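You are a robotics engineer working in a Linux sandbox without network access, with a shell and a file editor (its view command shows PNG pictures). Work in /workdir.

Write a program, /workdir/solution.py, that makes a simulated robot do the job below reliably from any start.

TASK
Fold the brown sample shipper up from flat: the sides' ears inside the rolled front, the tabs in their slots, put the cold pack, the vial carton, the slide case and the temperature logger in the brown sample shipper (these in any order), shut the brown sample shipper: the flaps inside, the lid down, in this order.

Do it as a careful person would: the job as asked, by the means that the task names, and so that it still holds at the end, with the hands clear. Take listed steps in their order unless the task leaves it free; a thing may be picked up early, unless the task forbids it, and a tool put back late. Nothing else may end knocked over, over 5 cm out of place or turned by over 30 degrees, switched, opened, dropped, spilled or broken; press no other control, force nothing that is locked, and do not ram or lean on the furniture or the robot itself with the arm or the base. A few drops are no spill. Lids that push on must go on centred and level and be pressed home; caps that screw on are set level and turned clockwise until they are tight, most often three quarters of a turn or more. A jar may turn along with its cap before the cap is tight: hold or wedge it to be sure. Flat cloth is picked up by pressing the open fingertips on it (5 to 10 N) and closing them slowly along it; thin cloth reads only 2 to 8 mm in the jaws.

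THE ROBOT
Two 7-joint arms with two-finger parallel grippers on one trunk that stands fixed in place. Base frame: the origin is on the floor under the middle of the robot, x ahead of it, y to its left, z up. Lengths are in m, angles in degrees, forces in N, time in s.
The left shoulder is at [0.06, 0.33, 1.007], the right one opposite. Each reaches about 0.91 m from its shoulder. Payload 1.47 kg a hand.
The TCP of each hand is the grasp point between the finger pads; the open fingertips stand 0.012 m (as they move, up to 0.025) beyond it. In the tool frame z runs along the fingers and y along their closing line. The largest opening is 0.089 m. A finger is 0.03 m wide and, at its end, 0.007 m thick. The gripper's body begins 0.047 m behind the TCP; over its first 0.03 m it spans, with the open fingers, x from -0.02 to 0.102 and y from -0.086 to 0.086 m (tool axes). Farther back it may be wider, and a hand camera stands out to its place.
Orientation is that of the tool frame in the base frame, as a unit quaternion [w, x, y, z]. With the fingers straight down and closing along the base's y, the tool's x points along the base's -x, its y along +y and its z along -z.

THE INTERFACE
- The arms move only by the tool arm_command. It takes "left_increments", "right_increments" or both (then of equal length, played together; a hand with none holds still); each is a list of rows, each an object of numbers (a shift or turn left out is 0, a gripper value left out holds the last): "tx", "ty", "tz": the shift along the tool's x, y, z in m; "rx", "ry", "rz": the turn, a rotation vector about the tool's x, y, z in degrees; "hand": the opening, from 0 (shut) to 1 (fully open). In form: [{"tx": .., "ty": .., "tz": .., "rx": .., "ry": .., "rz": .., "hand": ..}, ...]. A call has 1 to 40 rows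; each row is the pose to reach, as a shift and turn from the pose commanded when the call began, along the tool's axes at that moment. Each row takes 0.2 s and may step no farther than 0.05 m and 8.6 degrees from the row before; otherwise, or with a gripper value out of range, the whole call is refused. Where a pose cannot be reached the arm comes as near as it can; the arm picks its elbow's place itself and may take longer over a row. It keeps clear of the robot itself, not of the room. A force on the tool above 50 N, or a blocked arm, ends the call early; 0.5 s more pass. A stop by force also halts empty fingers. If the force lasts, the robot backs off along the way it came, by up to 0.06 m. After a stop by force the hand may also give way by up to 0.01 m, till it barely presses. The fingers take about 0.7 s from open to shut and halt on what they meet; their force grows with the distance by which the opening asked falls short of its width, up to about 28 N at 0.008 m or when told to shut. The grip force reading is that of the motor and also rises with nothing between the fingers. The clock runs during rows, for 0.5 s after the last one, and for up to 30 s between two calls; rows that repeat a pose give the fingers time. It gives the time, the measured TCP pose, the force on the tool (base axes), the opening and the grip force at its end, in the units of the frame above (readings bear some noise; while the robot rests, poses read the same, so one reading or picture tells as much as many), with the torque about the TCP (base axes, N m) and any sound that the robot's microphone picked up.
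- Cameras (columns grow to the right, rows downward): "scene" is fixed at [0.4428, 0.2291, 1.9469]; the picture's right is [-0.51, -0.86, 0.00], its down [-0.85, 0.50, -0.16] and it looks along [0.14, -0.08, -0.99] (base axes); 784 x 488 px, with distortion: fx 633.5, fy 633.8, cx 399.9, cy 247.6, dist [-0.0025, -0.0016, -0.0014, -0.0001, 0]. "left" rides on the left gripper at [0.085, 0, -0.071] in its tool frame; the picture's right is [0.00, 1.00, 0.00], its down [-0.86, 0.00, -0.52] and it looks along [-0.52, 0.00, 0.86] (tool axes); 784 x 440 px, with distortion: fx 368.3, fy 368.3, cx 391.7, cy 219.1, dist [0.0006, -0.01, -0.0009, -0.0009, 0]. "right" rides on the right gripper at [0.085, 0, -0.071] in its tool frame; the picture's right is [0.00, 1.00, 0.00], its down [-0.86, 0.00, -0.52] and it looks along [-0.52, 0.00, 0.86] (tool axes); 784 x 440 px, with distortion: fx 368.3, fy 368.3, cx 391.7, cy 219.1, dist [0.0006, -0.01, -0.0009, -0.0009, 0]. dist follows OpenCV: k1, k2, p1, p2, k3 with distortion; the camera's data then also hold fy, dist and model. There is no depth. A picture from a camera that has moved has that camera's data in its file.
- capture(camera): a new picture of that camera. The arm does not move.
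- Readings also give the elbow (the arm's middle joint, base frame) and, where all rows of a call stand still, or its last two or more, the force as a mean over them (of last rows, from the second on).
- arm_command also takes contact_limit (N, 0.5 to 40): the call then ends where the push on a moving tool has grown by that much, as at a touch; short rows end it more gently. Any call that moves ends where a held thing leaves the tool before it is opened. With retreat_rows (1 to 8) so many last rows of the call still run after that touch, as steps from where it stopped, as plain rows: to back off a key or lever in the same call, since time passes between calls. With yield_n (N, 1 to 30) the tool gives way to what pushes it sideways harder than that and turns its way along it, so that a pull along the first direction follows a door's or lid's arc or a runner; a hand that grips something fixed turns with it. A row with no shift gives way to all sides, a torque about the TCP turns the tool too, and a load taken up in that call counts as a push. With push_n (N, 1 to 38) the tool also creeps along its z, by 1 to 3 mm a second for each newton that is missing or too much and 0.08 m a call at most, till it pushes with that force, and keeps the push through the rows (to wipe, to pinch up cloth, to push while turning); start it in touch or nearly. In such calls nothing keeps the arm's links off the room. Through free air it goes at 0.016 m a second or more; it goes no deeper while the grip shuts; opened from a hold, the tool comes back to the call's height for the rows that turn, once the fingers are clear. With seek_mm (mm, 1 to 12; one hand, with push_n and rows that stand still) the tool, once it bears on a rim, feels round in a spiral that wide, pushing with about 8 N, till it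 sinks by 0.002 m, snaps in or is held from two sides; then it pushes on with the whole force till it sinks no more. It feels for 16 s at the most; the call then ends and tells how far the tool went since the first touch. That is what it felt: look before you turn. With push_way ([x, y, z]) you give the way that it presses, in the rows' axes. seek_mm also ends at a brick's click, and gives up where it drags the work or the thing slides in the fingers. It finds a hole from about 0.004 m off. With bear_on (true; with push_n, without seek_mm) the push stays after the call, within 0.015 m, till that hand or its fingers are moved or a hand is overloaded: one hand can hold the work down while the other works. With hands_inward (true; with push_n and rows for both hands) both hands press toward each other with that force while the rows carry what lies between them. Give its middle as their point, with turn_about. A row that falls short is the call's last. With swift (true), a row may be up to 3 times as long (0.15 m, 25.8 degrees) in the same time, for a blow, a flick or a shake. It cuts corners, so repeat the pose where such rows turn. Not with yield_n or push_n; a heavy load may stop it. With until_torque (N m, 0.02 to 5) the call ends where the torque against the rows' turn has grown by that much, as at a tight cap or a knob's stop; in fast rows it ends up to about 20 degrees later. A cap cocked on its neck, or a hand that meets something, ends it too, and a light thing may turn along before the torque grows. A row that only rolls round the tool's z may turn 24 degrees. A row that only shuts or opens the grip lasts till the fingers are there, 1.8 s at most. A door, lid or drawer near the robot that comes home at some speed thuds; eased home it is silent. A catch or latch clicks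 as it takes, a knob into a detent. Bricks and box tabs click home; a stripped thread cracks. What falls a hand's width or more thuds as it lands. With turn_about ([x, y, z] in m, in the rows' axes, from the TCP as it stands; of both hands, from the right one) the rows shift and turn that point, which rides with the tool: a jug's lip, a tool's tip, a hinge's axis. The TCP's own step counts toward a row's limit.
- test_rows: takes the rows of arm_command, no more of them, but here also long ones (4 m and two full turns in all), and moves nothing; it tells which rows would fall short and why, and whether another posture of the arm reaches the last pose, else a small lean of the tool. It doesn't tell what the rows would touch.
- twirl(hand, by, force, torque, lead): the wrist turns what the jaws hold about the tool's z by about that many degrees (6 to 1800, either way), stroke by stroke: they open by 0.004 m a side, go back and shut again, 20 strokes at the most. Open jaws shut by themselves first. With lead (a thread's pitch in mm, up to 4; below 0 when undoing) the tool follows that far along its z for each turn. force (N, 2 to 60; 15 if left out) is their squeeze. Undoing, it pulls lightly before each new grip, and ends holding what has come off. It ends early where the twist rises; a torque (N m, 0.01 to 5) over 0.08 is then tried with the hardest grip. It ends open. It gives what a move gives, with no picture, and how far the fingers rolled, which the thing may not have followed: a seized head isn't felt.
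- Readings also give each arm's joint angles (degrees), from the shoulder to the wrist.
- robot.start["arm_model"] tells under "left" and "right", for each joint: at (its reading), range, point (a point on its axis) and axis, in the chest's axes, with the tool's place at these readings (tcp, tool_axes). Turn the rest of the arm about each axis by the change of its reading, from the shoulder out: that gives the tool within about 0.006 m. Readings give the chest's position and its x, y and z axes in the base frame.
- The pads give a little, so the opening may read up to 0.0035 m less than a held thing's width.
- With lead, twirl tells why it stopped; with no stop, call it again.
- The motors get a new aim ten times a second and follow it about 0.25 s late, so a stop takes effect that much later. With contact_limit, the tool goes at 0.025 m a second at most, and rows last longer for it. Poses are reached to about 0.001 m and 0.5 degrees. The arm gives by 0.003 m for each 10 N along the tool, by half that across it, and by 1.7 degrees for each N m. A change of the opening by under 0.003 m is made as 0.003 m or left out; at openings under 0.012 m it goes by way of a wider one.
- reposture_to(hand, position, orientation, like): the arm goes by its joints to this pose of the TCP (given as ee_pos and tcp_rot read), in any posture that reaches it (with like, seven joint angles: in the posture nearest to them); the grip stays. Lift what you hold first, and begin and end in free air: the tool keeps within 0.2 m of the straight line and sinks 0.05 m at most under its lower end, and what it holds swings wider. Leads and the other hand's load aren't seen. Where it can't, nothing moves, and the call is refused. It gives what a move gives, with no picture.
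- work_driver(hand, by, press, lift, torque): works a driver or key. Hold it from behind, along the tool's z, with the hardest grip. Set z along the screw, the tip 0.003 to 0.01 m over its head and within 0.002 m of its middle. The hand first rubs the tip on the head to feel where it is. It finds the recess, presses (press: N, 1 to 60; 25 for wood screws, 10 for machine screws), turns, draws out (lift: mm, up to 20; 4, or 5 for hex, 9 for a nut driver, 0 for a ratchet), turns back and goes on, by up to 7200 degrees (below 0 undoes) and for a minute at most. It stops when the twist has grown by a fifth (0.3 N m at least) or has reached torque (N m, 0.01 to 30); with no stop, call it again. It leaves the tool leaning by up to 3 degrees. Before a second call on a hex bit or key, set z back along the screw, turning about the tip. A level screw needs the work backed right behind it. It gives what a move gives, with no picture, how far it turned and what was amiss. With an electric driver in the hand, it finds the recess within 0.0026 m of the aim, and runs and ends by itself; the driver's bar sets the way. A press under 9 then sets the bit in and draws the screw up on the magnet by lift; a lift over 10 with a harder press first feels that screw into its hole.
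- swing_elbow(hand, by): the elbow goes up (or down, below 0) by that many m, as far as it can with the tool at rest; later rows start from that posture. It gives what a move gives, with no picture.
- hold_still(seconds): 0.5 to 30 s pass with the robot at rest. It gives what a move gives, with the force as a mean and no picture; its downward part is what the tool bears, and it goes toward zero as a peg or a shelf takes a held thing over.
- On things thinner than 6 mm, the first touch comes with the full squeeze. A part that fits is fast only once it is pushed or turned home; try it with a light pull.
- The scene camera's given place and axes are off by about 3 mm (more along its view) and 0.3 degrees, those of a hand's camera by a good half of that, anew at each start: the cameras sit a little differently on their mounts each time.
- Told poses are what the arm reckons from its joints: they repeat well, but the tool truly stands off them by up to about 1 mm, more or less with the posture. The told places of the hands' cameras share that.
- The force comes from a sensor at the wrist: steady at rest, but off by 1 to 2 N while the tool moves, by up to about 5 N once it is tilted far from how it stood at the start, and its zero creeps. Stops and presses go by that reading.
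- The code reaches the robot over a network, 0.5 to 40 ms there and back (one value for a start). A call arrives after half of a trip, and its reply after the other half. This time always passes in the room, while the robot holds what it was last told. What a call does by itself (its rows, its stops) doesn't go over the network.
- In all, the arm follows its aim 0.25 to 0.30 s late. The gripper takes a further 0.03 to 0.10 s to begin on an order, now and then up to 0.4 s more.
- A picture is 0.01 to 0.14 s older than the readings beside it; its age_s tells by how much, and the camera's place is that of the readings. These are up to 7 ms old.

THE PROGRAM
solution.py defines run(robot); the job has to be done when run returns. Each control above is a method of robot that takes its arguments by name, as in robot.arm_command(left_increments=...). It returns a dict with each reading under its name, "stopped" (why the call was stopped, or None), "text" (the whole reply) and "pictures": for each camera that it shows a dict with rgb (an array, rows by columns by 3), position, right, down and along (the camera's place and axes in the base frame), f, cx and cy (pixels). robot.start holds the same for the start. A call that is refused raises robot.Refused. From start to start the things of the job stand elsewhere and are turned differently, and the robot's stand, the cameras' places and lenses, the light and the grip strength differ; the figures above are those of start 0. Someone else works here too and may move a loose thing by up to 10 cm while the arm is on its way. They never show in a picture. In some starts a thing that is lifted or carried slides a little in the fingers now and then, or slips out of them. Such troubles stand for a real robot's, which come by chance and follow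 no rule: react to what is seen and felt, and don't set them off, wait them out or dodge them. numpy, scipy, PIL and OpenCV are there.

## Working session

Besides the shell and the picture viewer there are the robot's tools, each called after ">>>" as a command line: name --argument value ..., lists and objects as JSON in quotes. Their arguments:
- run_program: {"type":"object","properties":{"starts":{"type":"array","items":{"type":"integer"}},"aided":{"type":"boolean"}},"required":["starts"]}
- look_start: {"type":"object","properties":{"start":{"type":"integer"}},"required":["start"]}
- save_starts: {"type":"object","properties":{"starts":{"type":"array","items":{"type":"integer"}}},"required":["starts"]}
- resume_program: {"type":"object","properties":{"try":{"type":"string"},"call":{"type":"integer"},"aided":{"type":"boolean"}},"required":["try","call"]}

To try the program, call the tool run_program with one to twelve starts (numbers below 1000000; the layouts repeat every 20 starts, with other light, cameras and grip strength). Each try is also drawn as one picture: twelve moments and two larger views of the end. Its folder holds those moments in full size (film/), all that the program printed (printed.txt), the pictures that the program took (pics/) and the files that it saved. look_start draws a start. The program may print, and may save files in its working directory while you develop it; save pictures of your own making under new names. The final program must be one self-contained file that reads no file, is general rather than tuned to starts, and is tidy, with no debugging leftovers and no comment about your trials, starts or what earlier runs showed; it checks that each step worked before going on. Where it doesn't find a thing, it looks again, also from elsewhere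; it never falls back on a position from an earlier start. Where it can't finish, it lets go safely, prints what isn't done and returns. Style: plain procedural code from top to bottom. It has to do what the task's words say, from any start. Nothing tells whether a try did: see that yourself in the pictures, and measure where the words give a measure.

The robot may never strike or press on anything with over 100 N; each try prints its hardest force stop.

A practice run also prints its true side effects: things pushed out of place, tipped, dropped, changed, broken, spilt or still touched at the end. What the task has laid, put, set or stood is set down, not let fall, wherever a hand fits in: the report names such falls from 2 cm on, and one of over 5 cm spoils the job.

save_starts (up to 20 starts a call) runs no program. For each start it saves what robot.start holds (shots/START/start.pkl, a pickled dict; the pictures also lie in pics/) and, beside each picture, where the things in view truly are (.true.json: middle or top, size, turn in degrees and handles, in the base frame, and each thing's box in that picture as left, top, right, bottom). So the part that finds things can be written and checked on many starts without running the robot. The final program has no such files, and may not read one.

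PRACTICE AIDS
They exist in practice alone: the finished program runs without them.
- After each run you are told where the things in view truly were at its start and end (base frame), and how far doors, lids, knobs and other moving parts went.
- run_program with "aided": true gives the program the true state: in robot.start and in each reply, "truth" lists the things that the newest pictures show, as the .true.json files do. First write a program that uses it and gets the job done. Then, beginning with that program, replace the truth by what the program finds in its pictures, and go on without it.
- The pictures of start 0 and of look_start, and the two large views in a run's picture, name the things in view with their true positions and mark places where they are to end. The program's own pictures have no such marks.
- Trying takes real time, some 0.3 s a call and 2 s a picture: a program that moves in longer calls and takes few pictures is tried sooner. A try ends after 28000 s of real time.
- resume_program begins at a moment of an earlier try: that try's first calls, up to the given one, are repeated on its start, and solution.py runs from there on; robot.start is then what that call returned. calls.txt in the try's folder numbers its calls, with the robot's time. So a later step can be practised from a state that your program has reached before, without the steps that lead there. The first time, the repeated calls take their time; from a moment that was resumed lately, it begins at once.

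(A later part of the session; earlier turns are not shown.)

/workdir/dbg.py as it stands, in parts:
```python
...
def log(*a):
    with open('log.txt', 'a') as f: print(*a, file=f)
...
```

>>> run_program --starts '[20,24,33,37,21,23,25,26]' --aided true

```text
start 20: the program ran to its end; ended at 1042 s after 647 calls; force stops 0; side effects: none; picture: runs/049_start20/film.png
truly, at the start (base frame, m): brown sample shipper middle [0.583, 0.273, 0.851], turned 0.0 degrees; cold pack middle [0.534, -0.124, 0.858], turned -85.0 degrees; brown sample shipper inside top [0.583, 0.274, 0.853], turned 0.0 degrees; vial carton middle [0.564, -0.013, 0.861], turned 33.0 degrees; slide case middle [0.628, -0.052, 0.858], turned -91.0 degrees; temperature logger middle [0.73, -0.019, 0.858], turned -74.0 degrees; blue vial middle [0.543, -0.487, 0.876], turned -90.0 degrees; purple vial middle [0.501, -0.445, 0.876], turned -90.0 degrees; red vial middle [0.543, -0.445, 0.876], turned -90.0 degrees; brown sample shipper left front ear middle [0.483, 0.156, 0.851], turned to -0.0 degrees (shut 90.0, open 0.0); brown sample shipper left side middle [0.483, 0.273, 0.851], turned to 0.0 degrees (shut 90.0, open 0.0); yellow vial middle [0.585, -0.445, 0.876], turned -90.0 degrees; thumb nut middle [0.501, -0.403, 0.876], turned -90.0 degrees; vial holder middle [0.585, -0.445, 0.888], turned -90.0 degrees; green vial middle [0.627, -0.445, 0.876], turned -90.0 degrees; thumb nut middle [0.585, -0.403, 0.876], turned -90.0 degrees
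truly, at the end (base frame, m): brown sample shipper middle [0.535, -0.17, 0.851], turned -2.0 degrees; brown sample shipper inside top [0.535, -0.168, 0.853], turned -2.0 degrees; brown sample shipper left front ear middle [0.484, -0.257, 0.874], turned to 89.6 degrees (shut 90.0, open 0.0); thumb nut middle [0.501, -0.403, 0.876], turned -90.0 degrees; brown sample shipper wall top middle [0.532, -0.258, 0.896], turned to 90.8 degrees (shut 90.0, open 0.0); purple vial middle [0.501, -0.445, 0.876], turned -90.0 degrees; brown sample shipper left side middle [0.458, -0.167, 0.874], turned to 89.3 degrees (shut 90.0, open 0.0); brown sample shipper left lid wing middle [0.462, -0.166, 0.877], turned to 87.5 degrees (shut 90.0, open 0.0); brown sample shipper front wall middle [0.532, -0.262, 0.874], turned to 89.4 degrees (shut 90.0, open 0.0); brown sample shipper inner wall middle [0.532, -0.255, 0.874], turned to 88.3 degrees (shut 90.0, open 0.0); brown sample shipper lid flap middle [0.533, -0.248, 0.874], turned to 99.7 degrees (shut 90.0, open 0.0); red vial middle [0.543, -0.445, 0.876], turned -90.0 degrees; brown sample shipper lid middle [0.535, -0.165, 0.894], turned to 91.0 degrees (shut 90.0, open 0.0); thumb nut middle [0.585, -0.403, 0.876], turned -90.0 degrees; blue vial middle [0.543, -0.487, 0.876], turned -90.0 degrees; yellow vial middle [0.585, -0.445, 0.876], turned -90.0 degrees
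truly, parts that move: brown sample shipper left front ear turns from 90 (shut) to 0 (open) degrees: -0 at the start, -10.4 to 165.7 on the way, 89.6 at the end; brown sample shipper left side turns from 90 (shut) to 0 (open) degrees: 0 at the start, 0 to 139.4 on the way, 89.3 at the end; brown sample shipper left back ear turns from 90 (shut) to 0 (open) degrees: 0 at the start, -10.4 to 162.6 on the way, 93.1 at the end; brown sample shipper left lid wing turns from 90 (shut) to 0 (open) degrees: 0 at the start, 0 to 103.3 on the way, 87.5 at the end; brown sample shipper back wall turns from 90 (shut) to 0 (open) degrees: -0 at the start, -1.9 to 90.6 on the way, 90.6 at the end; brown sample shipper right back ear turns from 90 (shut) to 0 (open) degrees: 0 at the start, -5 to 158.2 on the way, 89.9 at the end; brown sample shipper lid turns from 90 (shut) to 0 (open) degrees: 0 at the start, -1 to 91 on the way, 91 at the end; brown sample shipper right side turns from 90 (shut) to 0 (open) degrees: 0 at the start, 0 to 136.9 on the way, 89.2 at the end
Trouble: the tabs did not click home.
Trouble: the right hand cannot reach.
Trouble: the temperature logger is not in the fingers.
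Trouble: stopped in row 3 (right hand): the arm was blocked; the commanded pose is now the measured one.
The shipper is folded, loaded and shut.

start 24: the program ran to its end; ended at 826 s after 510 calls; force stops 0; side effects: none; picture: runs/049_start24/film.png
truly, at the start (base frame, m): brown sample shipper middle [0.608, 0.073, 0.851], turned 18.0 degrees; cold pack middle [0.524, -0.224, 0.858], turned 112.0 degrees; brown sample shipper inside top [0.608, 0.075, 0.853], turned 18.0 degrees; vial carton middle [0.6, -0.172, 0.861], turned -99.0 degrees; slide case middle [0.67, -0.244, 0.858], turned -84.0 degrees; temperature logger middle [0.742, -0.19, 0.858], turned -78.0 degrees; brown sample shipper left back ear middle [0.479, 0.15, 0.851], turned to 0.0 degrees (shut 90.0, open 0.0); brown sample shipper left side middle [0.514, 0.042, 0.851], turned to 0.0 degrees (shut 90.0, open 0.0); brown sample shipper left lid wing middle [0.453, 0.26, 0.851], turned to 0.0 degrees (shut 90.0, open 0.0); brown sample shipper back wall middle [0.573, 0.182, 0.851], turned to -0.0 degrees (shut 90.0, open 0.0); brown sample shipper left front ear middle [0.55, -0.069, 0.851], turned to -0.0 degrees (shut 90.0, open 0.0); brown sample shipper lid middle [0.539, 0.285, 0.851], turned to 0.0 degrees (shut 90.0, open 0.0); brown sample shipper front wall middle [0.644, -0.036, 0.851], turned to -0.0 degrees (shut 90.0, open 0.0); brown sample shipper lid flap middle [0.507, 0.384, 0.851], turned to 0.0 degrees (shut 90.0, open 0.0); brown sample shipper right back ear middle [0.667, 0.212, 0.851], turned to 0.0 degrees (shut 90.0, open 0.0); brown sample shipper wall top middle [0.652, -0.06, 0.851], turned to 0.0 degrees (shut 90.0, open 0.0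)
truly, at the end (base frame, m): brown sample shipper middle [0.561, -0.169, 0.851], turned 0.0 degrees; brown sample shipper inside top [0.561, -0.167, 0.853], turned 0.0 degrees; brown sample shipper left front ear middle [0.513, -0.257, 0.874], turned to 89.6 degrees (shut 90.0, open 0.0); brown sample shipper wall top middle [0.561, -0.257, 0.896], turned to 91.9 degrees (shut 90.0, open 0.0); brown sample shipper left side middle [0.484, -0.169, 0.874], turned to 89.3 degrees (shut 90.0, open 0.0); brown sample shipper left lid wing middle [0.488, -0.167, 0.878], turned to 87.5 degrees (shut 90.0, open 0.0); brown sample shipper front wall middle [0.561, -0.261, 0.874], turned to 89.4 degrees (shut 90.0, open 0.0); brown sample shipper lid flap middle [0.561, -0.247, 0.876], turned to 99.3 degrees (shut 90.0, open 0.0); brown sample shipper inner wall middle [0.561, -0.254, 0.874], turned to 87.2 degrees (shut 90.0, open 0.0); brown sample shipper lid middle [0.561, -0.164, 0.895], turned to 90.3 degrees (shut 90.0, open 0.0); thumb nut middle [0.551, -0.553, 0.876], turned -90.0 degrees; brown sample shipper right lid wing middle [0.634, -0.167, 0.878], turned to 87.5 degrees (shut 90.0, open 0.0); brown sample shipper back wall middle [0.561, -0.077, 0.874], turned to 90.6 degrees (shut 90.0, open 0.0); purple vial middle [0.551, -0.595, 0.876], turned -90.0 degrees; brown sample shipper right side middle [0.638, -0.169, 0.874], turned to 89.3 degrees (shut 90.0, open 0.0)
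truly, parts that move: brown sample shipper left back ear turns from 90 (shut) to 0 (open) degrees: 0 at the start, -2.6 to 162.1 on the way, 90.9 at the end; brown sample shipper left side turns from 90 (shut) to 0 (open) degrees: 0 at the start, 0 to 135.7 on the way, 89.3 at the end; brown sample shipper left lid wing turns from 90 (shut) to 0 (open) degrees: 0 at the start, 0 to 102.9 on the way, 87.5 at the end; brown sample shipper back wall turns from 90 (shut) to 0 (open) degrees: -0 at the start, -1.9 to 90.6 on the way, 90.6 at the end; brown sample shipper left front ear turns from 90 (shut) to 0 (open) degrees: -0 at the start, -2.6 to 162.4 on the way, 89.6 at the end; brown sample shipper lid turns from 90 (shut) to 0 (open) degrees: 0 at the start, -1 to 90.3 on the way, 90.3 at the end; brown sample shipper front wall turns from 90 (shut) to 0 (open) degrees: -0 at the start, -0.2 to 90.8 on the way, 89.4 at the end; brown sample shipper lid flap turns from 90 (shut) to 0 (open) degrees: 0 at the start, 0 to 171 on the way, 99.3 at the end
Trouble: the cold pack is not in the fingers.
The shipper is folded, loaded and shut.

start 33: the program ran to its end; ended at 779 s after 487 calls; force stops 0; side effects: none; picture: runs/049_start33/film.png
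truly, at the start (base frame, m): brown sample shipper middle [0.384, 0.195, 0.851], turned -15.0 degrees; cold pack middle [0.33, -0.074, 0.858], turned -94.0 degrees; brown sample shipper inside top [0.385, 0.197, 0.853], turned -15.0 degrees; vial carton middle [0.413, -0.09, 0.861], turned 83.0 degrees; slide case middle [0.478, -0.104, 0.858], turned -74.0 degrees; temperature logger middle [0.54, -0.138, 0.858], turned -92.0 degrees; brown sample shipper front wall middle [0.354, 0.085, 0.851], turned to -0.0 degrees (shut 90.0, open 0.0); brown sample shipper wall top middle [0.347, 0.06, 0.851], turned to 0.0 degrees (shut 90.0, open 0.0); brown sample shipper inner wall middle [0.34, 0.036, 0.851], turned to 0.0 degrees (shut 90.0, open 0.0); brown sample shipper right front ear middle [0.449, 0.057, 0.851], turned to -0.0 degrees (shut 90.0, open 0.0); brown sample shipper left front ear middle [0.258, 0.109, 0.851], turned to -0.0 degrees (shut 90.0, open 0.0); brown sample shipper right side middle [0.48, 0.169, 0.851], turned to 0.0 degrees (shut 90.0, open 0.0); brown sample shipper left side middle [0.288, 0.222, 0.851], turned to 0.0 degrees (shut 90.0, open 0.0); brown sample shipper back wall middle [0.414, 0.306, 0.851], turned to -0.0 degrees (shut 90.0, open 0.0); pipette plunger middle [0.64, -0.35, 1.096], slid to -0.0 (shut 0.0, open 0.014); used pipette tip middle [0.567, 0.093, 0.853], turned -160.0 degrees
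truly, at the end (base frame, m): brown sample shipper middle [0.387, -0.108, 0.851], turned -1.0 degrees; brown sample shipper inside top [0.387, -0.107, 0.853], turned -1.0 degrees; vial carton middle [0.42, -0.057, 0.864], turned 90.0 degrees; brown sample shipper left lid wing middle [0.314, -0.105, 0.876], turned to 87.5 degrees (shut 90.0, open 0.0); brown sample shipper lid middle [0.387, -0.104, 0.894], turned to 91.2 degrees (shut 90.0, open 0.0); brown sample shipper left side middle [0.31, -0.107, 0.874], turned to 89.3 degrees (shut 90.0, open 0.0); brown sample shipper wall top middle [0.386, -0.197, 0.896], turned to 91.8 degrees (shut 90.0, open 0.0); brown sample shipper left front ear middle [0.338, -0.196, 0.874], turned to 89.6 degrees (shut 90.0, open 0.0); brown sample shipper lid flap middle [0.386, -0.186, 0.873], turned to 100.4 degrees (shut 90.0, open 0.0); brown sample shipper inner wall middle [0.386, -0.193, 0.874], turned to 87.3 degrees (shut 90.0, open 0.0); brown sample shipper front wall middle [0.386, -0.2, 0.874], turned to 89.4 degrees (shut 90.0, open 0.0); brown sample shipper back wall middle [0.388, -0.017, 0.874], turned to 90.6 degrees (shut 90.0, open 0.0); brown sample shipper right lid wing middle [0.46, -0.107, 0.876], turned to 87.5 degrees (shut 90.0, open 0.0); brown sample shipper right side middle [0.464, -0.109, 0.874], turned to 89.3 degrees (shut 90.0, open 0.0); brown sample shipper right back ear middle [0.439, -0.021, 0.874], turned to 91.6 degrees (shut 90.0, open 0.0); thumb nut middle [0.351, -0.453, 0.876], turned -90.0 degrees
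truly, parts that move: brown sample shipper front wall turns from 90 (shut) to 0 (open) degrees: -0 at the start, -0.1 to 90.8 on the way, 89.4 at the end; brown sample shipper wall top turns from 90 (shut) to 0 (open) degrees: 0 at the start, 0 to 94 on the way, 91.8 at the end; brown sample shipper inner wall turns from 90 (shut) to 0 (open) degrees: 0 at the start, 0 to 137 on the way, 87.3 at the end; brown sample shipper right front ear turns from 90 (shut) to 0 (open) degrees: -0 at the start, -1.7 to 164.2 on the way, 89.6 at the end; brown sample shipper left front ear turns from 90 (shut) to 0 (open) degrees: -0 at the start, -10.8 to 161.3 on the way, 89.6 at the end; brown sample shipper right side turns from 90 (shut) to 0 (open) degrees: 0 at the start, 0 to 135.2 on the way, 89.3 at the end; brown sample shipper left side turns from 90 (shut) to 0 (open) degrees: 0 at the start, -0.1 to 139.6 on the way, 89.3 at the end; brown sample shipper back wall turns from 90 (shut) to 0 (open) degrees: -0 at the start, -2 to 90.6 on the way, 90.6 at the end
Trouble: the temperature logger is not in the fingers.
Trouble: the left hand cannot reach.
The left hand did not get clear: the left hand cannot reach.
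Trouble: the left hand cannot reach.
The left hand did not get clear: the left hand cannot reach.
Trouble: the left hand cannot reach.
The left hand did not get clear: the left hand cannot reach.
Trouble: the left hand cannot reach.
The left hand did not get clear: the left hand cannot reach.
Not done: tuck the flaps in and shut the lid.

start 37: the program ran to its end; ended at 749 s after 480 calls; force stops 0; side effects: none; picture: runs/049_start37/film.png
truly, at the start (base frame, m): brown sample shipper middle [0.489, 0.071, 0.851], turned -25.0 degrees; cold pack middle [0.471, -0.214, 0.858], turned -90.0 degrees; brown sample shipper inside top [0.49, 0.073, 0.853], turned -25.0 degrees; vial carton middle [0.51, -0.134, 0.861], turned -91.0 degrees; slide case middle [0.559, -0.167, 0.858], turned -89.0 degrees; temperature logger middle [0.662, -0.128, 0.858], turned 178.0 degrees; brown sample shipper inner wall middle [0.42, -0.079, 0.851], turned to 0.0 degrees (shut 90.0, open 0.0); brown sample shipper wall top middle [0.431, -0.056, 0.851], turned to -0.0 degrees (shut 90.0, open 0.0); brown sample shipper left side middle [0.399, 0.112, 0.851], turned to 0.0 degrees (shut 90.0, open 0.0); brown sample shipper right front ear middle [0.531, -0.076, 0.852], turned to 0.0 degrees (shut 90.0, open 0.0); brown sample shipper front wall middle [0.442, -0.033, 0.851], turned to -0.0 degrees (shut 90.0, open 0.0); brown sample shipper left back ear middle [0.446, 0.216, 0.851], turned to 0.0 degrees (shut 90.0, open 0.0); brown sample shipper left front ear middle [0.351, 0.006, 0.851], turned to -0.0 degrees (shut 90.0, open 0.0); brown sample shipper back wall middle [0.537, 0.175, 0.851], turned to 0.0 degrees (shut 90.0, open 0.0); thumb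 nut middle [0.451, -0.503, 0.876], turned -90.0 degrees; brown sample shipper left lid wing middle [0.502, 0.314, 0.851], turned to 0.0 degrees (shut 90.0, open 0.0)
truly, at the end (base frame, m): brown sample shipper middle [0.479, -0.107, 0.851], turned -1.0 degrees; brown sample shipper inside top [0.479, -0.105, 0.853], turned -1.0 degrees; brown sample shipper left front ear middle [0.428, -0.194, 0.874], turned to 89.6 degrees (shut 90.0, open 0.0); brown sample shipper wall top middle [0.477, -0.195, 0.896], turned to 91.5 degrees (shut 90.0, open 0.0); brown sample shipper front wall middle [0.476, -0.198, 0.874], turned to 89.4 degrees (shut 90.0, open 0.0); brown sample shipper inner wall middle [0.477, -0.191, 0.874], turned to 87.6 degrees (shut 90.0, open 0.0); brown sample shipper lid flap middle [0.477, -0.185, 0.875], turned to 100.3 degrees (shut 90.0, open 0.0); thumb nut middle [0.451, -0.503, 0.876], turned -90.0 degrees; brown sample shipper left lid wing middle [0.406, -0.103, 0.877], turned to 87.5 degrees (shut 90.0, open 0.0); brown sample shipper left side middle [0.402, -0.105, 0.874], turned to 89.3 degrees (shut 90.0, open 0.0); purple vial middle [0.451, -0.545, 0.876], turned -90.0 degrees; brown sample shipper lid middle [0.479, -0.102, 0.895], turned to 90.7 degrees (shut 90.0, open 0.0); thumb nut middle [0.535, -0.503, 0.876], turned -90.0 degrees; red vial middle [0.493, -0.545, 0.876], turned -90.0 degrees; yellow vial middle [0.535, -0.545, 0.876], turned -90.0 degrees; thermometer middle [0.619, -0.503, 0.904], turned -90.0 degrees
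truly, parts that move: brown sample shipper inner wall turns from 90 (shut) to 0 (open) degrees: 0 at the start, 0 to 140 on the way, 87.6 at the end; brown sample shipper wall top turns from 90 (shut) to 0 (open) degrees: -0 at the start, -0 to 93.7 on the way, 91.5 at the end; brown sample shipper left side turns from 90 (shut) to 0 (open) degrees: 0 at the start, 0 to 141.3 on the way, 89.3 at the end; brown sample shipper right front ear turns from 90 (shut) to 0 (open) degrees: 0 at the start, -0.2 to 158.9 on the way, 89.6 at the end; brown sample shipper front wall turns from 90 (shut) to 0 (open) degrees: -0 at the start, -0.1 to 90.8 on the way, 89.4 at the end; brown sample shipper left back ear turns from 90 (shut) to 0 (open) degrees: 0 at the start, -14.3 to 163.4 on the way, 90.1 at the end; brown sample shipper left front ear turns from 90 (shut) to 0 (open) degrees: -0 at the start, -14.3 to 162.6 on the way, 89.6 at the end; brown sample shipper back wall turns from 90 (shut) to 0 (open) degrees: 0 at the start, -1.9 to 6.1 on the way, 6.1 at the end
The shipper is folded, loaded and shut.

start 21: the program ran to its end; ended at 836 s after 519 calls; force stops 0; side effects: none; picture: runs/049_start21/film.png
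truly, at the start (base frame, m): brown sample shipper middle [0.572, 0.222, 0.851], turned -2.0 degrees; cold pack middle [0.451, -0.02, 0.858], turned -87.0 degrees; brown sample shipper inside top [0.573, 0.223, 0.853], turned -2.0 degrees; vial carton middle [0.519, -0.029, 0.861], turned -106.0 degrees; slide case middle [0.637, -0.062, 0.858], turned -91.0 degrees; temperature logger middle [0.708, -0.047, 0.858], turned -100.0 degrees; brown sample shipper left side middle [0.473, 0.224, 0.851], turned to 0.0 degrees (shut 90.0, open 0.0); brown sample shipper left front ear middle [0.47, 0.108, 0.851], turned to -0.0 degrees (shut 90.0, open 0.0); brown sample shipper left back ear middle [0.477, 0.338, 0.851], turned to 0.0 degrees (shut 90.0, open 0.0); brown sample shipper inner wall middle [0.568, 0.056, 0.851], turned to 0.0 degrees (shut 90.0, open 0.0); brown sample shipper wall top middle [0.569, 0.082, 0.851], turned to 0.0 degrees (shut 90.0, open 0.0); brown sample shipper front wall middle [0.569, 0.108, 0.851], turned to -0.0 degrees (shut 90.0, open 0.0); thumb nut middle [0.501, -0.403, 0.876], turned -90.0 degrees; brown sample shipper back wall middle [0.576, 0.336, 0.851], turned to -0.0 degrees (shut 90.0, open 0.0); brown sample shipper left lid wing middle [0.489, 0.45, 0.851], turned to 0.0 degrees (shut 90.0, open 0.0); purple vial middle [0.501, -0.445, 0.876], turned -90.0 degrees
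truly, at the end (base frame, m): brown sample shipper middle [0.541, -0.167, 0.851], turned 0.0 degrees; brown sample shipper inside top [0.541, -0.165, 0.853], turned 0.0 degrees; brown sample shipper left front ear middle [0.494, -0.256, 0.874], turned to 89.6 degrees (shut 90.0, open 0.0); thumb nut middle [0.501, -0.403, 0.876], turned -90.0 degrees; brown sample shipper wall top middle [0.542, -0.255, 0.896], turned to 91.6 degrees (shut 90.0, open 0.0); purple vial middle [0.501, -0.445, 0.876], turned -90.0 degrees; brown sample shipper left side middle [0.465, -0.167, 0.874], turned to 89.3 degrees (shut 90.0, open 0.0); brown sample shipper left lid wing middle [0.469, -0.165, 0.877], turned to 87.5 degrees (shut 90.0, open 0.0); brown sample shipper front wall middle [0.542, -0.259, 0.874], turned to 89.4 degrees (shut 90.0, open 0.0); brown sample shipper inner wall middle [0.542, -0.251, 0.874], turned to 87.5 degrees (shut 90.0, open 0.0); brown sample shipper lid flap middle [0.542, -0.245, 0.875], turned to 99.9 degrees (shut 90.0, open 0.0); red vial middle [0.543, -0.445, 0.876], turned -90.0 degrees; brown sample shipper lid middle [0.541, -0.162, 0.894], turned to 90.8 degrees (shut 90.0, open 0.0); thumb nut middle [0.585, -0.403, 0.876], turned -90.0 degrees; blue vial middle [0.543, -0.487, 0.876], turned -90.0 degrees; yellow vial middle [0.585, -0.445, 0.876], turned -90.0 degrees
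truly, parts that move: brown sample shipper left side turns from 90 (shut) to 0 (open) degrees: 0 at the start, 0 to 138.9 on the way, 89.3 at the end; brown sample shipper left front ear turns from 90 (shut) to 0 (open) degrees: -0 at the start, -9.4 to 161.6 on the way, 89.6 at the end; brown sample shipper left back ear turns from 90 (shut) to 0 (open) degrees: 0 at the start, -9.4 to 162 on the way, 90.1 at the end; brown sample shipper inner wall turns from 90 (shut) to 0 (open) degrees: 0 at the start, 0 to 139.7 on the way, 87.5 at the end; brown sample shipper wall top turns from 90 (shut) to 0 (open) degrees: 0 at the start, 0 to 93.8 on the way, 91.6 at the end; brown sample shipper front wall turns from 90 (shut) to 0 (open) degrees: -0 at the start, -0.1 to 90.8 on the way, 89.4 at the end; brown sample shipper back wall turns from 90 (shut) to 0 (open) degrees: -0 at the start, -1.9 to 90.6 on the way, 90.6 at the end; brown sample shipper left lid wing turns from 90 (shut) to 0 (open) degrees: 0 at the start, 0 to 102 on the way, 87.5 at the end
Trouble: the slide case is not in the fingers.
Trouble: the holding hand met nothing.
The shipper is folded, loaded and shut.

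start 23: the program ran to its end; ended at 921 s after 548 calls; force stops 0; side effects: none; picture: runs/049_start23/film.png
truly, at the start (base frame, m): brown sample shipper middle [0.475, 0.199, 0.851], turned -21.0 degrees; cold pack middle [0.376, -0.071, 0.858], turned -126.0 degrees; brown sample shipper inside top [0.475, 0.201, 0.853], turned -21.0 degrees; vial carton middle [0.477, -0.073, 0.861], turned -93.0 degrees; slide case middle [0.534, -0.073, 0.858], turned -81.0 degrees; temperature logger middle [0.602, -0.024, 0.858], turned -96.0 degrees; brown sample shipper left side middle [0.382, 0.235, 0.851], turned to 0.0 degrees (shut 90.0, open 0.0); brown sample shipper left back ear middle [0.424, 0.341, 0.851], turned to 0.0 degrees (shut 90.0, open 0.0); brown sample shipper left front ear middle [0.34, 0.126, 0.851], turned to -0.0 degrees (shut 90.0, open 0.0); brown sample shipper back wall middle [0.516, 0.306, 0.851], turned to -0.0 degrees (shut 90.0, open 0.0); brown sample shipper front wall middle [0.434, 0.093, 0.851], turned to -0.0 degrees (shut 90.0, open 0.0); brown sample shipper wall top middle [0.424, 0.069, 0.851], turned to 0.0 degrees (shut 90.0, open 0.0); brown sample shipper right side middle [0.567, 0.164, 0.851], turned to 0.0 degrees (shut 90.0, open 0.0); brown sample shipper inner wall middle [0.415, 0.045, 0.851], turned to 0.0 degrees (shut 90.0, open 0.0); brown sample shipper right back ear middle [0.608, 0.27, 0.851], turned to 0.0 degrees (shut 90.0, open 0.0); brown sample shipper left lid wing middle [0.473, 0.443, 0.851], turned to 0.0 degrees (shut 90.0, open 0.0)
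truly, at the end (base frame, m): brown sample shipper middle [0.491, -0.107, 0.851], turned -1.0 degrees; brown sample shipper inside top [0.491, -0.105, 0.853], turned -1.0 degrees; thumb nut middle [0.401, -0.453, 0.876], turned -90.0 degrees; brown sample shipper left front ear middle [0.441, -0.195, 0.874], turned to 89.6 degrees (shut 90.0, open 0.0); purple vial middle [0.401, -0.495, 0.876], turned -90.0 degrees; brown sample shipper wall top middle [0.49, -0.196, 0.896], turned to 91.6 degrees (shut 90.0, open 0.0); thumb nut middle [0.485, -0.453, 0.876], turned -90.0 degrees; red vial middle [0.443, -0.495, 0.876], turned -90.0 degrees; brown sample shipper front wall middle [0.49, -0.199, 0.874], turned to 89.4 degrees (shut 90.0, open 0.0); brown sample shipper inner wall middle [0.49, -0.192, 0.874], turned to 87.5 degrees (shut 90.0, open 0.0); thermometer middle [0.569, -0.453, 0.904], turned -90.0 degrees; yellow vial middle [0.485, -0.495, 0.876], turned -90.0 degrees; blue vial middle [0.443, -0.537, 0.876], turned -90.0 degrees; brown sample shipper left side middle [0.414, -0.106, 0.874], turned to 89.4 degrees (shut 90.0, open 0.0); brown sample shipper left lid wing middle [0.418, -0.104, 0.876], turned to 87.6 degrees (shut 90.0, open 0.0); vial holder middle [0.485, -0.495, 0.888], turned -90.0 degrees
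truly, parts that move: brown sample shipper left side turns from 90 (shut) to 0 (open) degrees: 0 at the start, 0 to 140.2 on the way, 89.4 at the end; brown sample shipper left back ear turns from 90 (shut) to 0 (open) degrees: 0 at the start, -11.9 to 162.9 on the way, 92.3 at the end; brown sample shipper left front ear turns from 90 (shut) to 0 (open) degrees: -0 at the start, -12 to 163 on the way, 89.6 at the end; brown sample shipper back wall turns from 90 (shut) to 0 (open) degrees: -0 at the start, -1.9 to 0.3 on the way, -0.3 at the end; brown sample shipper front wall turns from 90 (shut) to 0 (open) degrees: -0 at the start, -0.1 to 90.8 on the way, 89.4 at the end; brown sample shipper wall top turns from 90 (shut) to 0 (open) degrees: 0 at the start, -0.1 to 93.8 on the way, 91.6 at the end; brown sample shipper right side turns from 90 (shut) to 0 (open) degrees: 0 at the start, 0 to 134.4 on the way, 89.4 at the end; brown sample shipper inner wall turns from 90 (shut) to 0 (open) degrees: 0 at the start, 0 to 139.9 on the way, 87.5 at the end
Trouble: the tabs did not click home.
The shipper is folded, loaded and shut.

start 25: the program ran to its end; ended at 797 s after 503 calls; force stops 0; side effects: none; picture: runs/049_start25/film.png
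truly, at the start (base frame, m): brown sample shipper middle [0.552, 0.096, 0.851], turned -19.0 degrees; cold pack middle [0.476, -0.185, 0.858], turned -97.0 degrees; brown sample shipper inside top [0.553, 0.097, 0.853], turned -19.0 degrees; vial carton middle [0.631, -0.115, 0.861], turned -78.0 degrees; slide case middle [0.609, -0.21, 0.858], turned -90.0 degrees; temperature logger middle [0.715, -0.231, 0.858], turned -121.0 degrees; brown sample shipper left front ear middle [0.421, 0.017, 0.851], turned to -0.0 degrees (shut 90.0, open 0.0); brown sample shipper left side middle [0.458, 0.128, 0.851], turned to 0.0 degrees (shut 90.0, open 0.0); brown sample shipper front wall middle [0.515, -0.012, 0.851], turned to -0.0 degrees (shut 90.0, open 0.0); brown sample shipper wall top middle [0.507, -0.037, 0.851], turned to 0.0 degrees (shut 90.0, open 0.0); brown sample shipper inner wall middle [0.498, -0.061, 0.851], turned to 0.0 degrees (shut 90.0, open 0.0); brown sample shipper left back ear middle [0.495, 0.235, 0.851], turned to 0.0 degrees (shut 90.0, open 0.0); brown sample shipper back wall middle [0.589, 0.204, 0.851], turned to -0.0 degrees (shut 90.0, open 0.0); brown sample shipper right front ear middle [0.608, -0.047, 0.851], turned to -0.0 degrees (shut 90.0, open 0.0); brown sample shipper right side middle [0.646, 0.064, 0.851], turned to 0.0 degrees (shut 90.0, open 0.0); brown sample shipper left lid wing middle [0.54, 0.339, 0.851], turned to 0.0 degrees (shut 90.0, open 0.0)
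truly, at the end (base frame, m): brown sample shipper middle [0.536, -0.171, 0.851], turned -2.0 degrees; brown sample shipper inside top [0.536, -0.169, 0.853], turned -2.0 degrees; brown sample shipper left front ear middle [0.485, -0.258, 0.874], turned to 89.6 degrees (shut 90.0, open 0.0); brown sample shipper wall top middle [0.533, -0.26, 0.896], turned to 91.7 degrees (shut 90.0, open 0.0); brown sample shipper left lid wing middle [0.463, -0.167, 0.878], turned to 87.5 degrees (shut 90.0, open 0.0); brown sample shipper left side middle [0.459, -0.169, 0.874], turned to 89.3 degrees (shut 90.0, open 0.0); brown sample shipper front wall middle [0.533, -0.263, 0.874], turned to 89.4 degrees (shut 90.0, open 0.0); brown sample shipper inner wall middle [0.533, -0.256, 0.874], turned to 87.4 degrees (shut 90.0, open 0.0); brown sample shipper lid flap middle [0.534, -0.25, 0.876], turned to 99.2 degrees (shut 90.0, open 0.0); brown sample shipper lid middle [0.536, -0.167, 0.895], turned to 90.4 degrees (shut 90.0, open 0.0); thumb nut middle [0.501, -0.553, 0.876], turned -90.0 degrees; brown sample shipper right lid wing middle [0.609, -0.172, 0.878], turned to 87.5 degrees (shut 90.0, open 0.0); brown sample shipper right side middle [0.613, -0.173, 0.874], turned to 89.3 degrees (shut 90.0, open 0.0); brown sample shipper back wall middle [0.539, -0.08, 0.874], turned to 90.6 degrees (shut 90.0, open 0.0); thumb nut middle [0.585, -0.553, 0.876], turned -90.0 degrees; yellow vial middle [0.585, -0.595, 0.876], turned -90.0 degrees
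truly, parts that move: brown sample shipper left front ear turns from 90 (shut) to 0 (open) degrees: -0 at the start, -11.6 to 163.1 on the way, 89.6 at the end; brown sample shipper left side turns from 90 (shut) to 0 (open) degrees: 0 at the start, 0 to 140 on the way, 89.3 at the end; brown sample shipper front wall turns from 90 (shut) to 0 (open) degrees: -0 at the start, -0.1 to 90.8 on the way, 89.4 at the end; brown sample shipper wall top turns from 90 (shut) to 0 (open) degrees: 0 at the start, 0 to 93.9 on the way, 91.7 at the end; brown sample shipper inner wall turns from 90 (shut) to 0 (open) degrees: 0 at the start, 0 to 140.1 on the way, 87.4 at the end; brown sample shipper left back ear turns from 90 (shut) to 0 (open) degrees: 0 at the start, -11.5 to 162.9 on the way, 92.3 at the end; brown sample shipper back wall turns from 90 (shut) to 0 (open) degrees: -0 at the start, -1.9 to 90.6 on the way, 90.6 at the end; brown sample shipper right front ear turns from 90 (shut) to 0 (open) degrees: -0 at the start, -1.7 to 158.7 on the way, 89.6 at the end
Trouble: the temperature logger is not in the fingers.
The shipper is folded, loaded and shut.

start 26: the program ran to its end; ended at 789 s after 487 calls; force stops 0; side effects: none; picture: runs/049_start26/film.png
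truly, at the start (base frame, m): brown sample shipper middle [0.526, 0.113, 0.851], turned -7.0 degrees; cold pack middle [0.429, -0.17, 0.858], turned 57.0 degrees; brown sample shipper inside top [0.526, 0.115, 0.853], turned -7.0 degrees; vial carton middle [0.509, -0.174, 0.861], turned -96.0 degrees; slide case middle [0.575, -0.192, 0.858], turned -93.0 degrees; temperature logger middle [0.644, -0.194, 0.858], turned -101.0 degrees; purple vial middle [0.451, -0.545, 0.876], turned -90.0 degrees; brown sample shipper left side middle [0.428, 0.125, 0.851], turned to 0.0 degrees (shut 90.0, open 0.0); blue vial middle [0.493, -0.587, 0.876], turned -90.0 degrees; brown sample shipper left front ear middle [0.414, 0.009, 0.851], turned to -0.0 degrees (shut 90.0, open 0.0); thumb nut middle [0.451, -0.503, 0.876], turned -90.0 degrees; red vial middle [0.493, -0.545, 0.876], turned -90.0 degrees; brown sample shipper left back ear middle [0.441, 0.238, 0.851], turned to 0.0 degrees (shut 90.0, open 0.0); brown sample shipper front wall middle [0.513, 0.0, 0.851], turned to -0.0 degrees (shut 90.0, open 0.0); brown sample shipper wall top middle [0.509, -0.026, 0.851], turned to 0.0 degrees (shut 90.0, open 0.0); yellow vial middle [0.535, -0.545, 0.876], turned -90.0 degrees
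truly, at the end (base frame, m): brown sample shipper inside top [0.512, -0.17, 0.853], turned -5.0 degrees; brown sample shipper left front ear middle [0.457, -0.256, 0.874], turned to 89.6 degrees (shut 90.0, open 0.0); brown sample shipper wall top middle [0.505, -0.26, 0.896], turned to 91.2 degrees (shut 90.0, open 0.0); brown sample shipper front wall middle [0.505, -0.263, 0.874], turned to 89.4 degrees (shut 90.0, open 0.0); brown sample shipper inner wall middle [0.505, -0.256, 0.874], turned to 87.9 degrees (shut 90.0, open 0.0); brown sample shipper lid flap middle [0.506, -0.249, 0.873], turned to 99.5 degrees (shut 90.0, open 0.0); brown sample shipper left side middle [0.436, -0.165, 0.874], turned to 89.4 degrees (shut 90.0, open 0.0); brown sample shipper left lid wing middle [0.44, -0.164, 0.876], turned to 87.5 degrees (shut 90.0, open 0.0); thumb nut middle [0.451, -0.503, 0.876], turned -90.0 degrees; brown sample shipper lid middle [0.513, -0.167, 0.894], turned to 91.4 degrees (shut 90.0, open 0.0); purple vial middle [0.451, -0.545, 0.876], turned -90.0 degrees; thumb nut middle [0.535, -0.503, 0.876], turned -90.0 degrees; red vial middle [0.493, -0.545, 0.876], turned -90.0 degrees; brown sample shipper right lid wing middle [0.585, -0.175, 0.876], turned to 87.5 degrees (shut 90.0, open 0.0); yellow vial middle [0.535, -0.545, 0.876], turned -90.0 degrees; thermometer middle [0.619, -0.503, 0.904], turned -90.0 degrees
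truly, parts that move: brown sample shipper left side turns from 90 (shut) to 0 (open) degrees: 0 at the start, 0 to 137.5 on the way, 89.4 at the end; brown sample shipper left front ear turns from 90 (shut) to 0 (open) degrees: -0 at the start, -6.3 to 164.9 on the way, 89.6 at the end; brown sample shipper left back ear turns from 90 (shut) to 0 (open) degrees: 0 at the start, -6.3 to 162.9 on the way, 92 at the end; brown sample shipper front wall turns from 90 (shut) to 0 (open) degrees: -0 at the start, -0.1 to 90.8 on the way, 89.4 at the end; brown sample shipper wall top turns from 90 (shut) to 0 (open) degrees: 0 at the start, 0 to 93.2 on the way, 91.2 at the end; brown sample shipper left lid wing turns from 90 (shut) to 0 (open) degrees: 0 at the start, 0 to 105.8 on the way, 87.5 at the end; brown sample shipper lid turns from 90 (shut) to 0 (open) degrees: 0 at the start, -0.9 to 91.4 on the way, 91.4 at the end; brown sample shipper back wall turns from 90 (shut) to 0 (open) degrees: -0 at the start, -1.9 to 5.9 on the way, 5.9 at the end
The shipper is folded, loaded and shut.
```

```bash
cd /workdir; cat > tr.sh <<'EOF'
# usage: tr.sh RUN [before]
for d in runs/$1_start*; do echo "######## $d"; grep -v "held thing left\|unwound\|^search\|stopped in row.*contact\|heard" $d/log.txt | grep -B${2:-2} "TROUBLE\|STOP\|NO LABEL\|look failed" | sed -e "s/(1 is at the shoulder)//; s/'\([a-z]*\)_ee_pos', /\1 /g; s/'[a-z]*_joint angles', //g; s/out of reach, approached as far as the arm can//" | cut -c1-250 | head -${3:-24}; done
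EOF
sh tr.sh 049 2 16
```

```text
######## runs/049_start20
377.1 light [ -64.3 -100.2   36.7] 14.3 0 L(-1 13 37) R(-2 -2 1)  | (-5 -10) 9.8 9
387.0 up L(1 0 -0) R(-0 1 -0) LS=80 RS=79 LFe=88 RFe=87 FW=52 WT=31 IW=79 | (-1 15) -0.2 
TROUBLE the tabs did not click home [(left [0.3303, 0.3303, 1.1295]), ([-106.8, 57.6, 145.3, 120.3, -30.3, 109.3, -123.3]), (right [0.5563, 0.1732, 0.9864]), ([61.2, 40.0, -19.0, 64.0, -2.6, 63.8, 48.4])]
--
lean 10 8 24
   EXTRA 461.1 {'right hand ': "row 1 (row 1: the arm can't take that pose from this posture; short by 0.0 m and 4.0 degrees)"}
TROUBLE the right hand cannot reach [(left [0.5091, 0.2121, 0.9313]), ([-88.7, 70.7, 101.2, 158.8, -136.2, 60.5, -78.3]), (right [0.5959, 0.1918, 0.8882]), ([58.9, 49.1, -17.6, 67.2, -4.2, 46.2, 48.2])]
461.1 end L(1 3 0) R(-1 -2 0) LS=90 RS=90 LFe=90 RFe=87? LBe=94 RBe=90 FW=91 WT=49 IW=124 BW=0 LID=0? LW=0? RW=0? FL=0? | (6 -13) 4.3 
look failed [584.3 291.7  -0.3] 5 [20108, 22404, 0]
--
   item temperature logger [  32.4 -337. ] err (array([0.2, 1.1, 0.1]), 0.858, 0) 0.76 label call 353
584.9 grip 22.700000000000003 L(0 -0 -0) R(-0 1 0) 
TROUBLE the temperature logger is not in the fingers [(left [0.7282, -0.0118, 0.8836]), ([30.3, 56.8, -16.0, 50.5, 32.5, 64.0, -63.0]), (right [0.3, -0.4701, 1.1296]), ([24.6, -47.4, -30.2, 121.0, -22.1, 101.3, -131.4])]
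--
757.3 push 35 -2.0 37.6 -0.7 -0.6 L(-6 1 5) R(4 3 28) 
758.4 push 30.0 -0.9 37.6 -0.7 -0.6 L(-18 3 9) R(10 6 26) 
######## runs/049_start21
429.2 met [  66.3 -291.2    8.2] L(-0 0 1) R(-0 1 0) 
431.9 grip 20.5 L(-0 0 3) R(-0 1 -0) 
TROUBLE the slide case is not in the fingers [(left [0.6422, -0.0661, 0.8835]), ([40.2, 53.6, -15.1, 52.5, 17.3, 72.8, -64.5]), (right [0.2995, -0.4698, 1.1302]), ([24.5, -47.3, -29.9, 121.0, -22.2, 101.4, -131.3])]
--
   look [575.7 -20.4   0.2] err [ 1.7 -0.4  0.2] n 257 [329, 254, 210] stray [0, 0, 0] call 328
===== 10 crease the near wing 550.0 call 328
TROUBLE the holding hand met nothing [(left [0.3302, 0.3299, 1.1301]), ([39.8, -43.7, -22.7, 122.6, -15.6, 98.3, -144.3]), (right [0.6011, 0.1918, 0.8793]), ([50.1, 49.5, -21.0, 71.2, 64.6, 51.9, -89.1])]
######## runs/049_start23
406.8 light [-63.8 -87.9  51.5] 30.5 0 L(-3 -2 36) R(1 -2 5) LFe=87 | (-1 13) 0.6 1
416.8 up L(-0 -0 1) R(0 -0 1) LS=81 RS=77 RFe=86 FW=52 WT=2 IW=69 | (-2 63) 0.6 
TROUBLE the tabs did not click home [(left [0.3306, 0.3297, 1.128]), ([78.8, -61.2, -35.3, 120.2, -33.1, 111.8, -119.1]), (right [0.4476, 0.1387, 0.9886]), ([39.1, 27.5, 15.4, 77.5, -7.1, 75.4, 77.0])]
######## runs/049_start24
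   item cold pack [-178.1 -255.7] err (array([-0.4,  4.9, -0. ]), 0.858, 0) 0.62 label call 292
495.7 grip 35.6 L(-0 0 0) R(0 0 -0) 
TROUBLE the cold pack is not in the fingers [(left [0.3002, 0.4711, 1.1286]), ([24.7, -47.6, -30.3, 121.2, -22.4, 101.1, -131.4]), (right [0.5226, -0.2191, 0.8784]), ([34.3, 7.9, -21.3, 123.5, 3.9, 49.1, -101.3])]
######## runs/049_start25
   item temperature logger [ 270.2 -254.6] err (array([ 3.4, -0.9, -0.2]), 0.858, 0) 0.81 label call 254
416.7 grip 22.4 L(-1 0 -0) R(-0 -0 0) 
TROUBLE the temperature logger is not in the fingers [(left [0.2991, 0.47, 1.1296]), ([15.1, -44.2, -26.0, 121.8, -18.0, 98.7, -137.2]), (right [0.7178, -0.2324, 0.8797]), ([24.0, 46.7, -25.5, 67.2, 19.3, 70.0, -59.6])]
######## runs/049_start26
######## runs/049_start33
   item temperature logger [ 250.2 -274.4] err (array([ 1.1, -2.6, -0.2]), 0.858, 0) 0.69 label call 260
432.9 grip 22.4 L(-1 -0 -1) R(1 0 1) 
TROUBLE the temperature logger is not in the fingers [(left [0.2997, 0.47, 1.1295]), ([33.1, -51.3, -33.1, 120.5, -26.0, 104.1, -126.0]), (right [0.5401, -0.1406, 0.8789]), ([42.5, 15.5, -22.5, 113.9, 7.9, 52.0, -71.7])]
--
766.3 lid 180 6 L(-0 -0 3) R(1 0 1) LID=91 | (-6 -7) -0.9 
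   EXTRA 772.6 {'left hand ': 'row 2 (row 2: joint 6, 7 at its end ; short by 0.033 m and 0.0 degrees)'}
TROUBLE the left hand cannot reach [(left [0.3406, -0.1437, 0.9317]), ([36.1, 66.8, 81.5, 60.0, 103.4, -94.7, -175.5]), (right [0.33, -0.3302, 1.1296]), ([19.4, -39.6, -11.8, 123.2, -7.3, 95.7, -155.4])]
--
   EXTRA 773.6 {'left hand ': 'row 2 (row 2: joint 6, 7 at its end ; short by 0.015 m and 0.0 degrees)'}
   EXTRA 774.4 {'left hand ': 'row 1 (row 1: joint 6, 7 at its end ; short by 0.019 m and 0.0 degrees)'}
TROUBLE the left hand cannot reach [(left [0.3363, -0.1409, 0.9534]), ([36.2, 63.4, 79.9, 60.3, 106.3, -94.7, -175.1]), (right [0.3299, -0.3302, 1.1297]), ([19.4, -39.6, -11.8, 123.2, -7.2, 95.7, -155.4])]
--
   EXTRA 775.4 {'left hand ': 'row 2 (row 2: joint 6, 7 at its end ; short by 0.015 m and 0.0 degrees)'}
   EXTRA 776.2 {'left hand ': 'row 1 (row 1: joint 6, 7 at its end ; short by 0.029 m and 0.0 degrees)'}
TROUBLE the left hand cannot reach [(left [0.3309, -0.1385, 0.971]), ([36.2, 61.3, 79.9, 60.5, 107.7, -95.5, -174.9]), (right [0.3299, -0.3302, 1.1297]), ([19.4, -39.6, -11.8, 123.2, -7.2, 95.7, -155.4])]
--
######## runs/049_start37
```

```bash
cd /workdir; for s in 20 21 24 25 33; do echo "### $s"; n=$(grep -o "the [a-z ]* is not in the fingers" runs/049_start$s/log.txt | head -1 | sed 's/the \(.*\) is not in the fingers/\1/'); grep "$n" runs/049_start$s/log.txt | grep -v TROUBLE | uniq | tail -7 | cut -c1-120; done; echo; grep -h "  item" runs/049_*/log.txt | awk '{print $(NF-2)}' | sort | uniq -c; grep -h " met " runs/049_*/log.txt | cut -c1-100; grep -B3 -A1 "blocked" runs/049_start20/log.txt | cut -c1-300 | tail -6;  sed -n '/===== 4/,/TROUBLE/p' runs/049_start23/log.txt | grep -v "STOP\|sq " | cut -c1-130 | head -20
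```

```text
### 20
search temperature logger [728. -18. 108.] 0.9
temperature logger left 20 [-30. -35.   3.] 32 48
   item temperature logger [  32.4 -337. ] err (array([0.2, 1.1, 0.1]), 0.858, 0) 0.76 label call 353
search temperature logger [ 717.5 -111.    96. ] 0.83
temperature logger right 30 [-30. -35.   3.] 32 45
   item temperature logger [ -14.7 -419.3] err (array([ 3.3, -0.4, -0.2]), 0.858, 0) 0.66 label call 365
   item temperature logger [-26.7 -35.4] err (array([ 2.3,  0.5, -0.2]), 0.861, 0) 0.85 label call 373
### 21
search slide case [636.5 -64.5  90. ] 0.98
slide case left 5 [ 32. -23.   3.] 30 69
   item slide case [  66.9 -291.3] err (array([-7.2,  3.8, -0. ]), 0.858, 0) 0.74 label call 259
search slide case [677. -99.  90.] 0.78
slide case right 25 [ 32. -23.   3.] 30 99
   item slide case [ 100.8 -324.8] err (array([-1.8, -0. ,  0. ]), 0.858, 0) 0.78 label call 273
   item slide case [ 32.4 -22. ] err (array([-1.2,  0.3,  0. ]), 0.861, 0) 0.86 label call 281
### 24
search cold pack [ 515.  -223.5  108. ] 0.83
cold pack right 0 [-27.  38.   3.] 45 99
   item cold pack [-178.1 -255.7] err (array([-0.4,  4.9, -0. ]), 0.858, 0) 0.62 label call 292
search cold pack [ 507.5 -282.   120. ] 0.87
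cold pack right 0 [-27.  38.   3.] 45 99
   item cold pack [-213.2 -310.7] err (array([-0.5,  4.4, -0.8]), 0.858, 0) 0.68 label call 304
   item cold pack [-26.6  36.9] err (array([ 0.1,  3.7, -0.5]), 0.861, 0) 0.7 label call 312
### 25
search temperature logger [ 711.5 -228.    54. ] 0.91
temperature logger right 0 [-30. -35.   3.] 32 52
   item temperature logger [ 270.2 -254.6] err (array([ 3.4, -0.9, -0.2]), 0.858, 0) 0.81 label call 254
search temperature logger [ 770. -228.   60.] 0.9
temperature logger right 15 [-30. -35.   3.] 32 99
   item temperature logger [ 324.9 -233.5] err (array([ 3.7, -0.2, -0.1]), 0.858, 0) 0.76 label call 266
   item temperature logger [-26.2 -35.3] err (array([ 3.1, -0.4, -0.3]), 0.861, 0) 0.9 label call 274
### 33
search temperature logger [ 537.5 -139.5   90. ] 0.95
temperature logger right 0 [-30. -35.   3.] 32 80
   item temperature logger [ 250.2 -274.4] err (array([ 1.1, -2.6, -0.2]), 0.858, 0) 0.69 label call 260
search temperature logger [ 455.  -148.5   96. ] 0.94
temperature logger right 0 [-30. -35.   3.] 32 19
   item temperature logger [ 174.2 -310.1] err (array([ 1.1, -3.1,  0.6]), 0.858, 0) 0.71 label call 272
   item temperature logger [-28.6 -34.9] err (array([-0.5, -4. ,  0. ]), 0.861, 0) 0.97 label call 280

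     69 label
429.2 met [  66.3 -291.2    8.2] L(-0 0 1) R(-0 1 0) 
TROUBLE the holding hand met nothing [('left_ee_pos', [0.3302, 0.3299, 1.1301]), ('left_joint angles
434.8 met [ 171.6 -183.5    9.8] L(0 -0 0) R(-0 -0 0) 
   look [555.8  27.1   0.1] err [0.8 2.1 0.1] n 173 [244, 243, 100] stray [0, 0, 0] call 447
757.3 push 35 -2.0 37.6 -0.7 -0.6 L(-6 1 5) R(4 3 28) 
758.4 push 30.0 -0.9 37.6 -0.7 -0.6 L(-18 3 9) R(10 6 26) 
   STOP stopped in row 3 (right hand): the arm was blocked; the commanded pose is now the measured
TROUBLE stopped in row 3 (right hand): the arm was blocked; the commanded pose is now the measured one [('left_ee_pos', [0.4318, 0.2617, 0.8744]), ('left_joint angles', [61.3, -13.9, -50.3, 142.5, -14.2, 48.5, -158.6]), ('right_ee_pos', [0.5749, 0.236, 0.8806]), ('right_joint angles', [43.6, 47.3, -
760.1 end L(-0 1 -0) R(-1 0 2) LS=90 RS=90 LFe=90? RFe=90? LBe=93 RBe=90 FW=89? WT=91? IW=88? BW=0 LID=0 LW=1 RW=0 FL=0
===== 4 roll the front and seat its tabs 280.3 call 175
315.4 roll 35 6 70 39.5 0.1 L(-0 0 4) R(-1 -1 2) RS=77
316.6 roll 50 6 72 39.5 0.1 L(-0 0 5) R(0 -2 1) FW=59
317.8 roll 65 8 74 39.5 0.1 L(-0 0 5) R(-0 -2 1) FW=73
318.9 roll 78 10 76 39.5 0.0 L(-0 0 4) R(0 -2 3) FW=86 IW=71
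320.1 roll 88 12 78 40.300000000000004 0.1 L(-0 0 4) R(1 -2 4) FW=91 WT=4 IW=76
321.3 roll 90 15 80 41.7 0.6 L(-0 0 4) R(1 -2 4) IW=81
322.2 roll 90 30 82 40.9 7.2 L(-0 0 4) R(-1 -5 11) IW=87
323.9 roll 90 42 86 37.5 9.1 L(-1 0 4) R(-1 -6 16) WT=0 IW=93
325.5 roll 90 52 92 31.9 8.1 L(-1 -0 4) R(1 -2 10) LBe=100 RBe=97 FW=87 WT=3 IW=91 | (1 6) -0.4 
328.0 roll 90 60 98 33.300000000000004 17.9 L(-0 0 6) R(1 -1 14) RFe=92 LBe=98 RBe=95 FW=90 WT=5 IW=87 | (1 6) -0.4 
329.5 g 32.800000000000004 14.4 L(-1 -0 6) R(1 -4 11) RFe=88 FW=84 WT=2 IW=94 | (1 6) -0.4 
lean 10 0 0
354.1 pressed [-62.7 -85.5  52.8] L(-0 -1 26) R(1 1 5) LS=81 RS=80 LBe=93 RBe=91 WT=5 IW=99 | (1 8) -0.4 1
359.6 shut [-62.7 -85.7  52.6] 30.5 L(0 -3 25) R(1 -1 6) LFe=91 IW=101 | (1 8) -0.4 1
362.7 light [-62.9 -85.7  52.7] 30.5 0 L(-0 -1 26) R(1 -2 6) FW=82 | (1 8) -0.4 
369.0 pressed [-62.7 -85.9  52.4] L(-1 -2 30) R(1 -2 5) RS=82 | (1 9) -0.4 1
374.6 shut [-62.7 -85.7  52.3] 30.5 L(-0 -2 30) R(1 -2 5) LS=83 IW=103 | (1 9) -0.4 1
377.4 light [-62.9 -86.3  52.3] 30.5 0 L(-0 -2 30) R(2 -1 4) LFe=89 FW=80 | (1 9) -0.4 
383.8 pressed [-63.  -86.7  51.9] L(0 -1 36) R(1 -4 6)  | (1 10) -0.4 1
```

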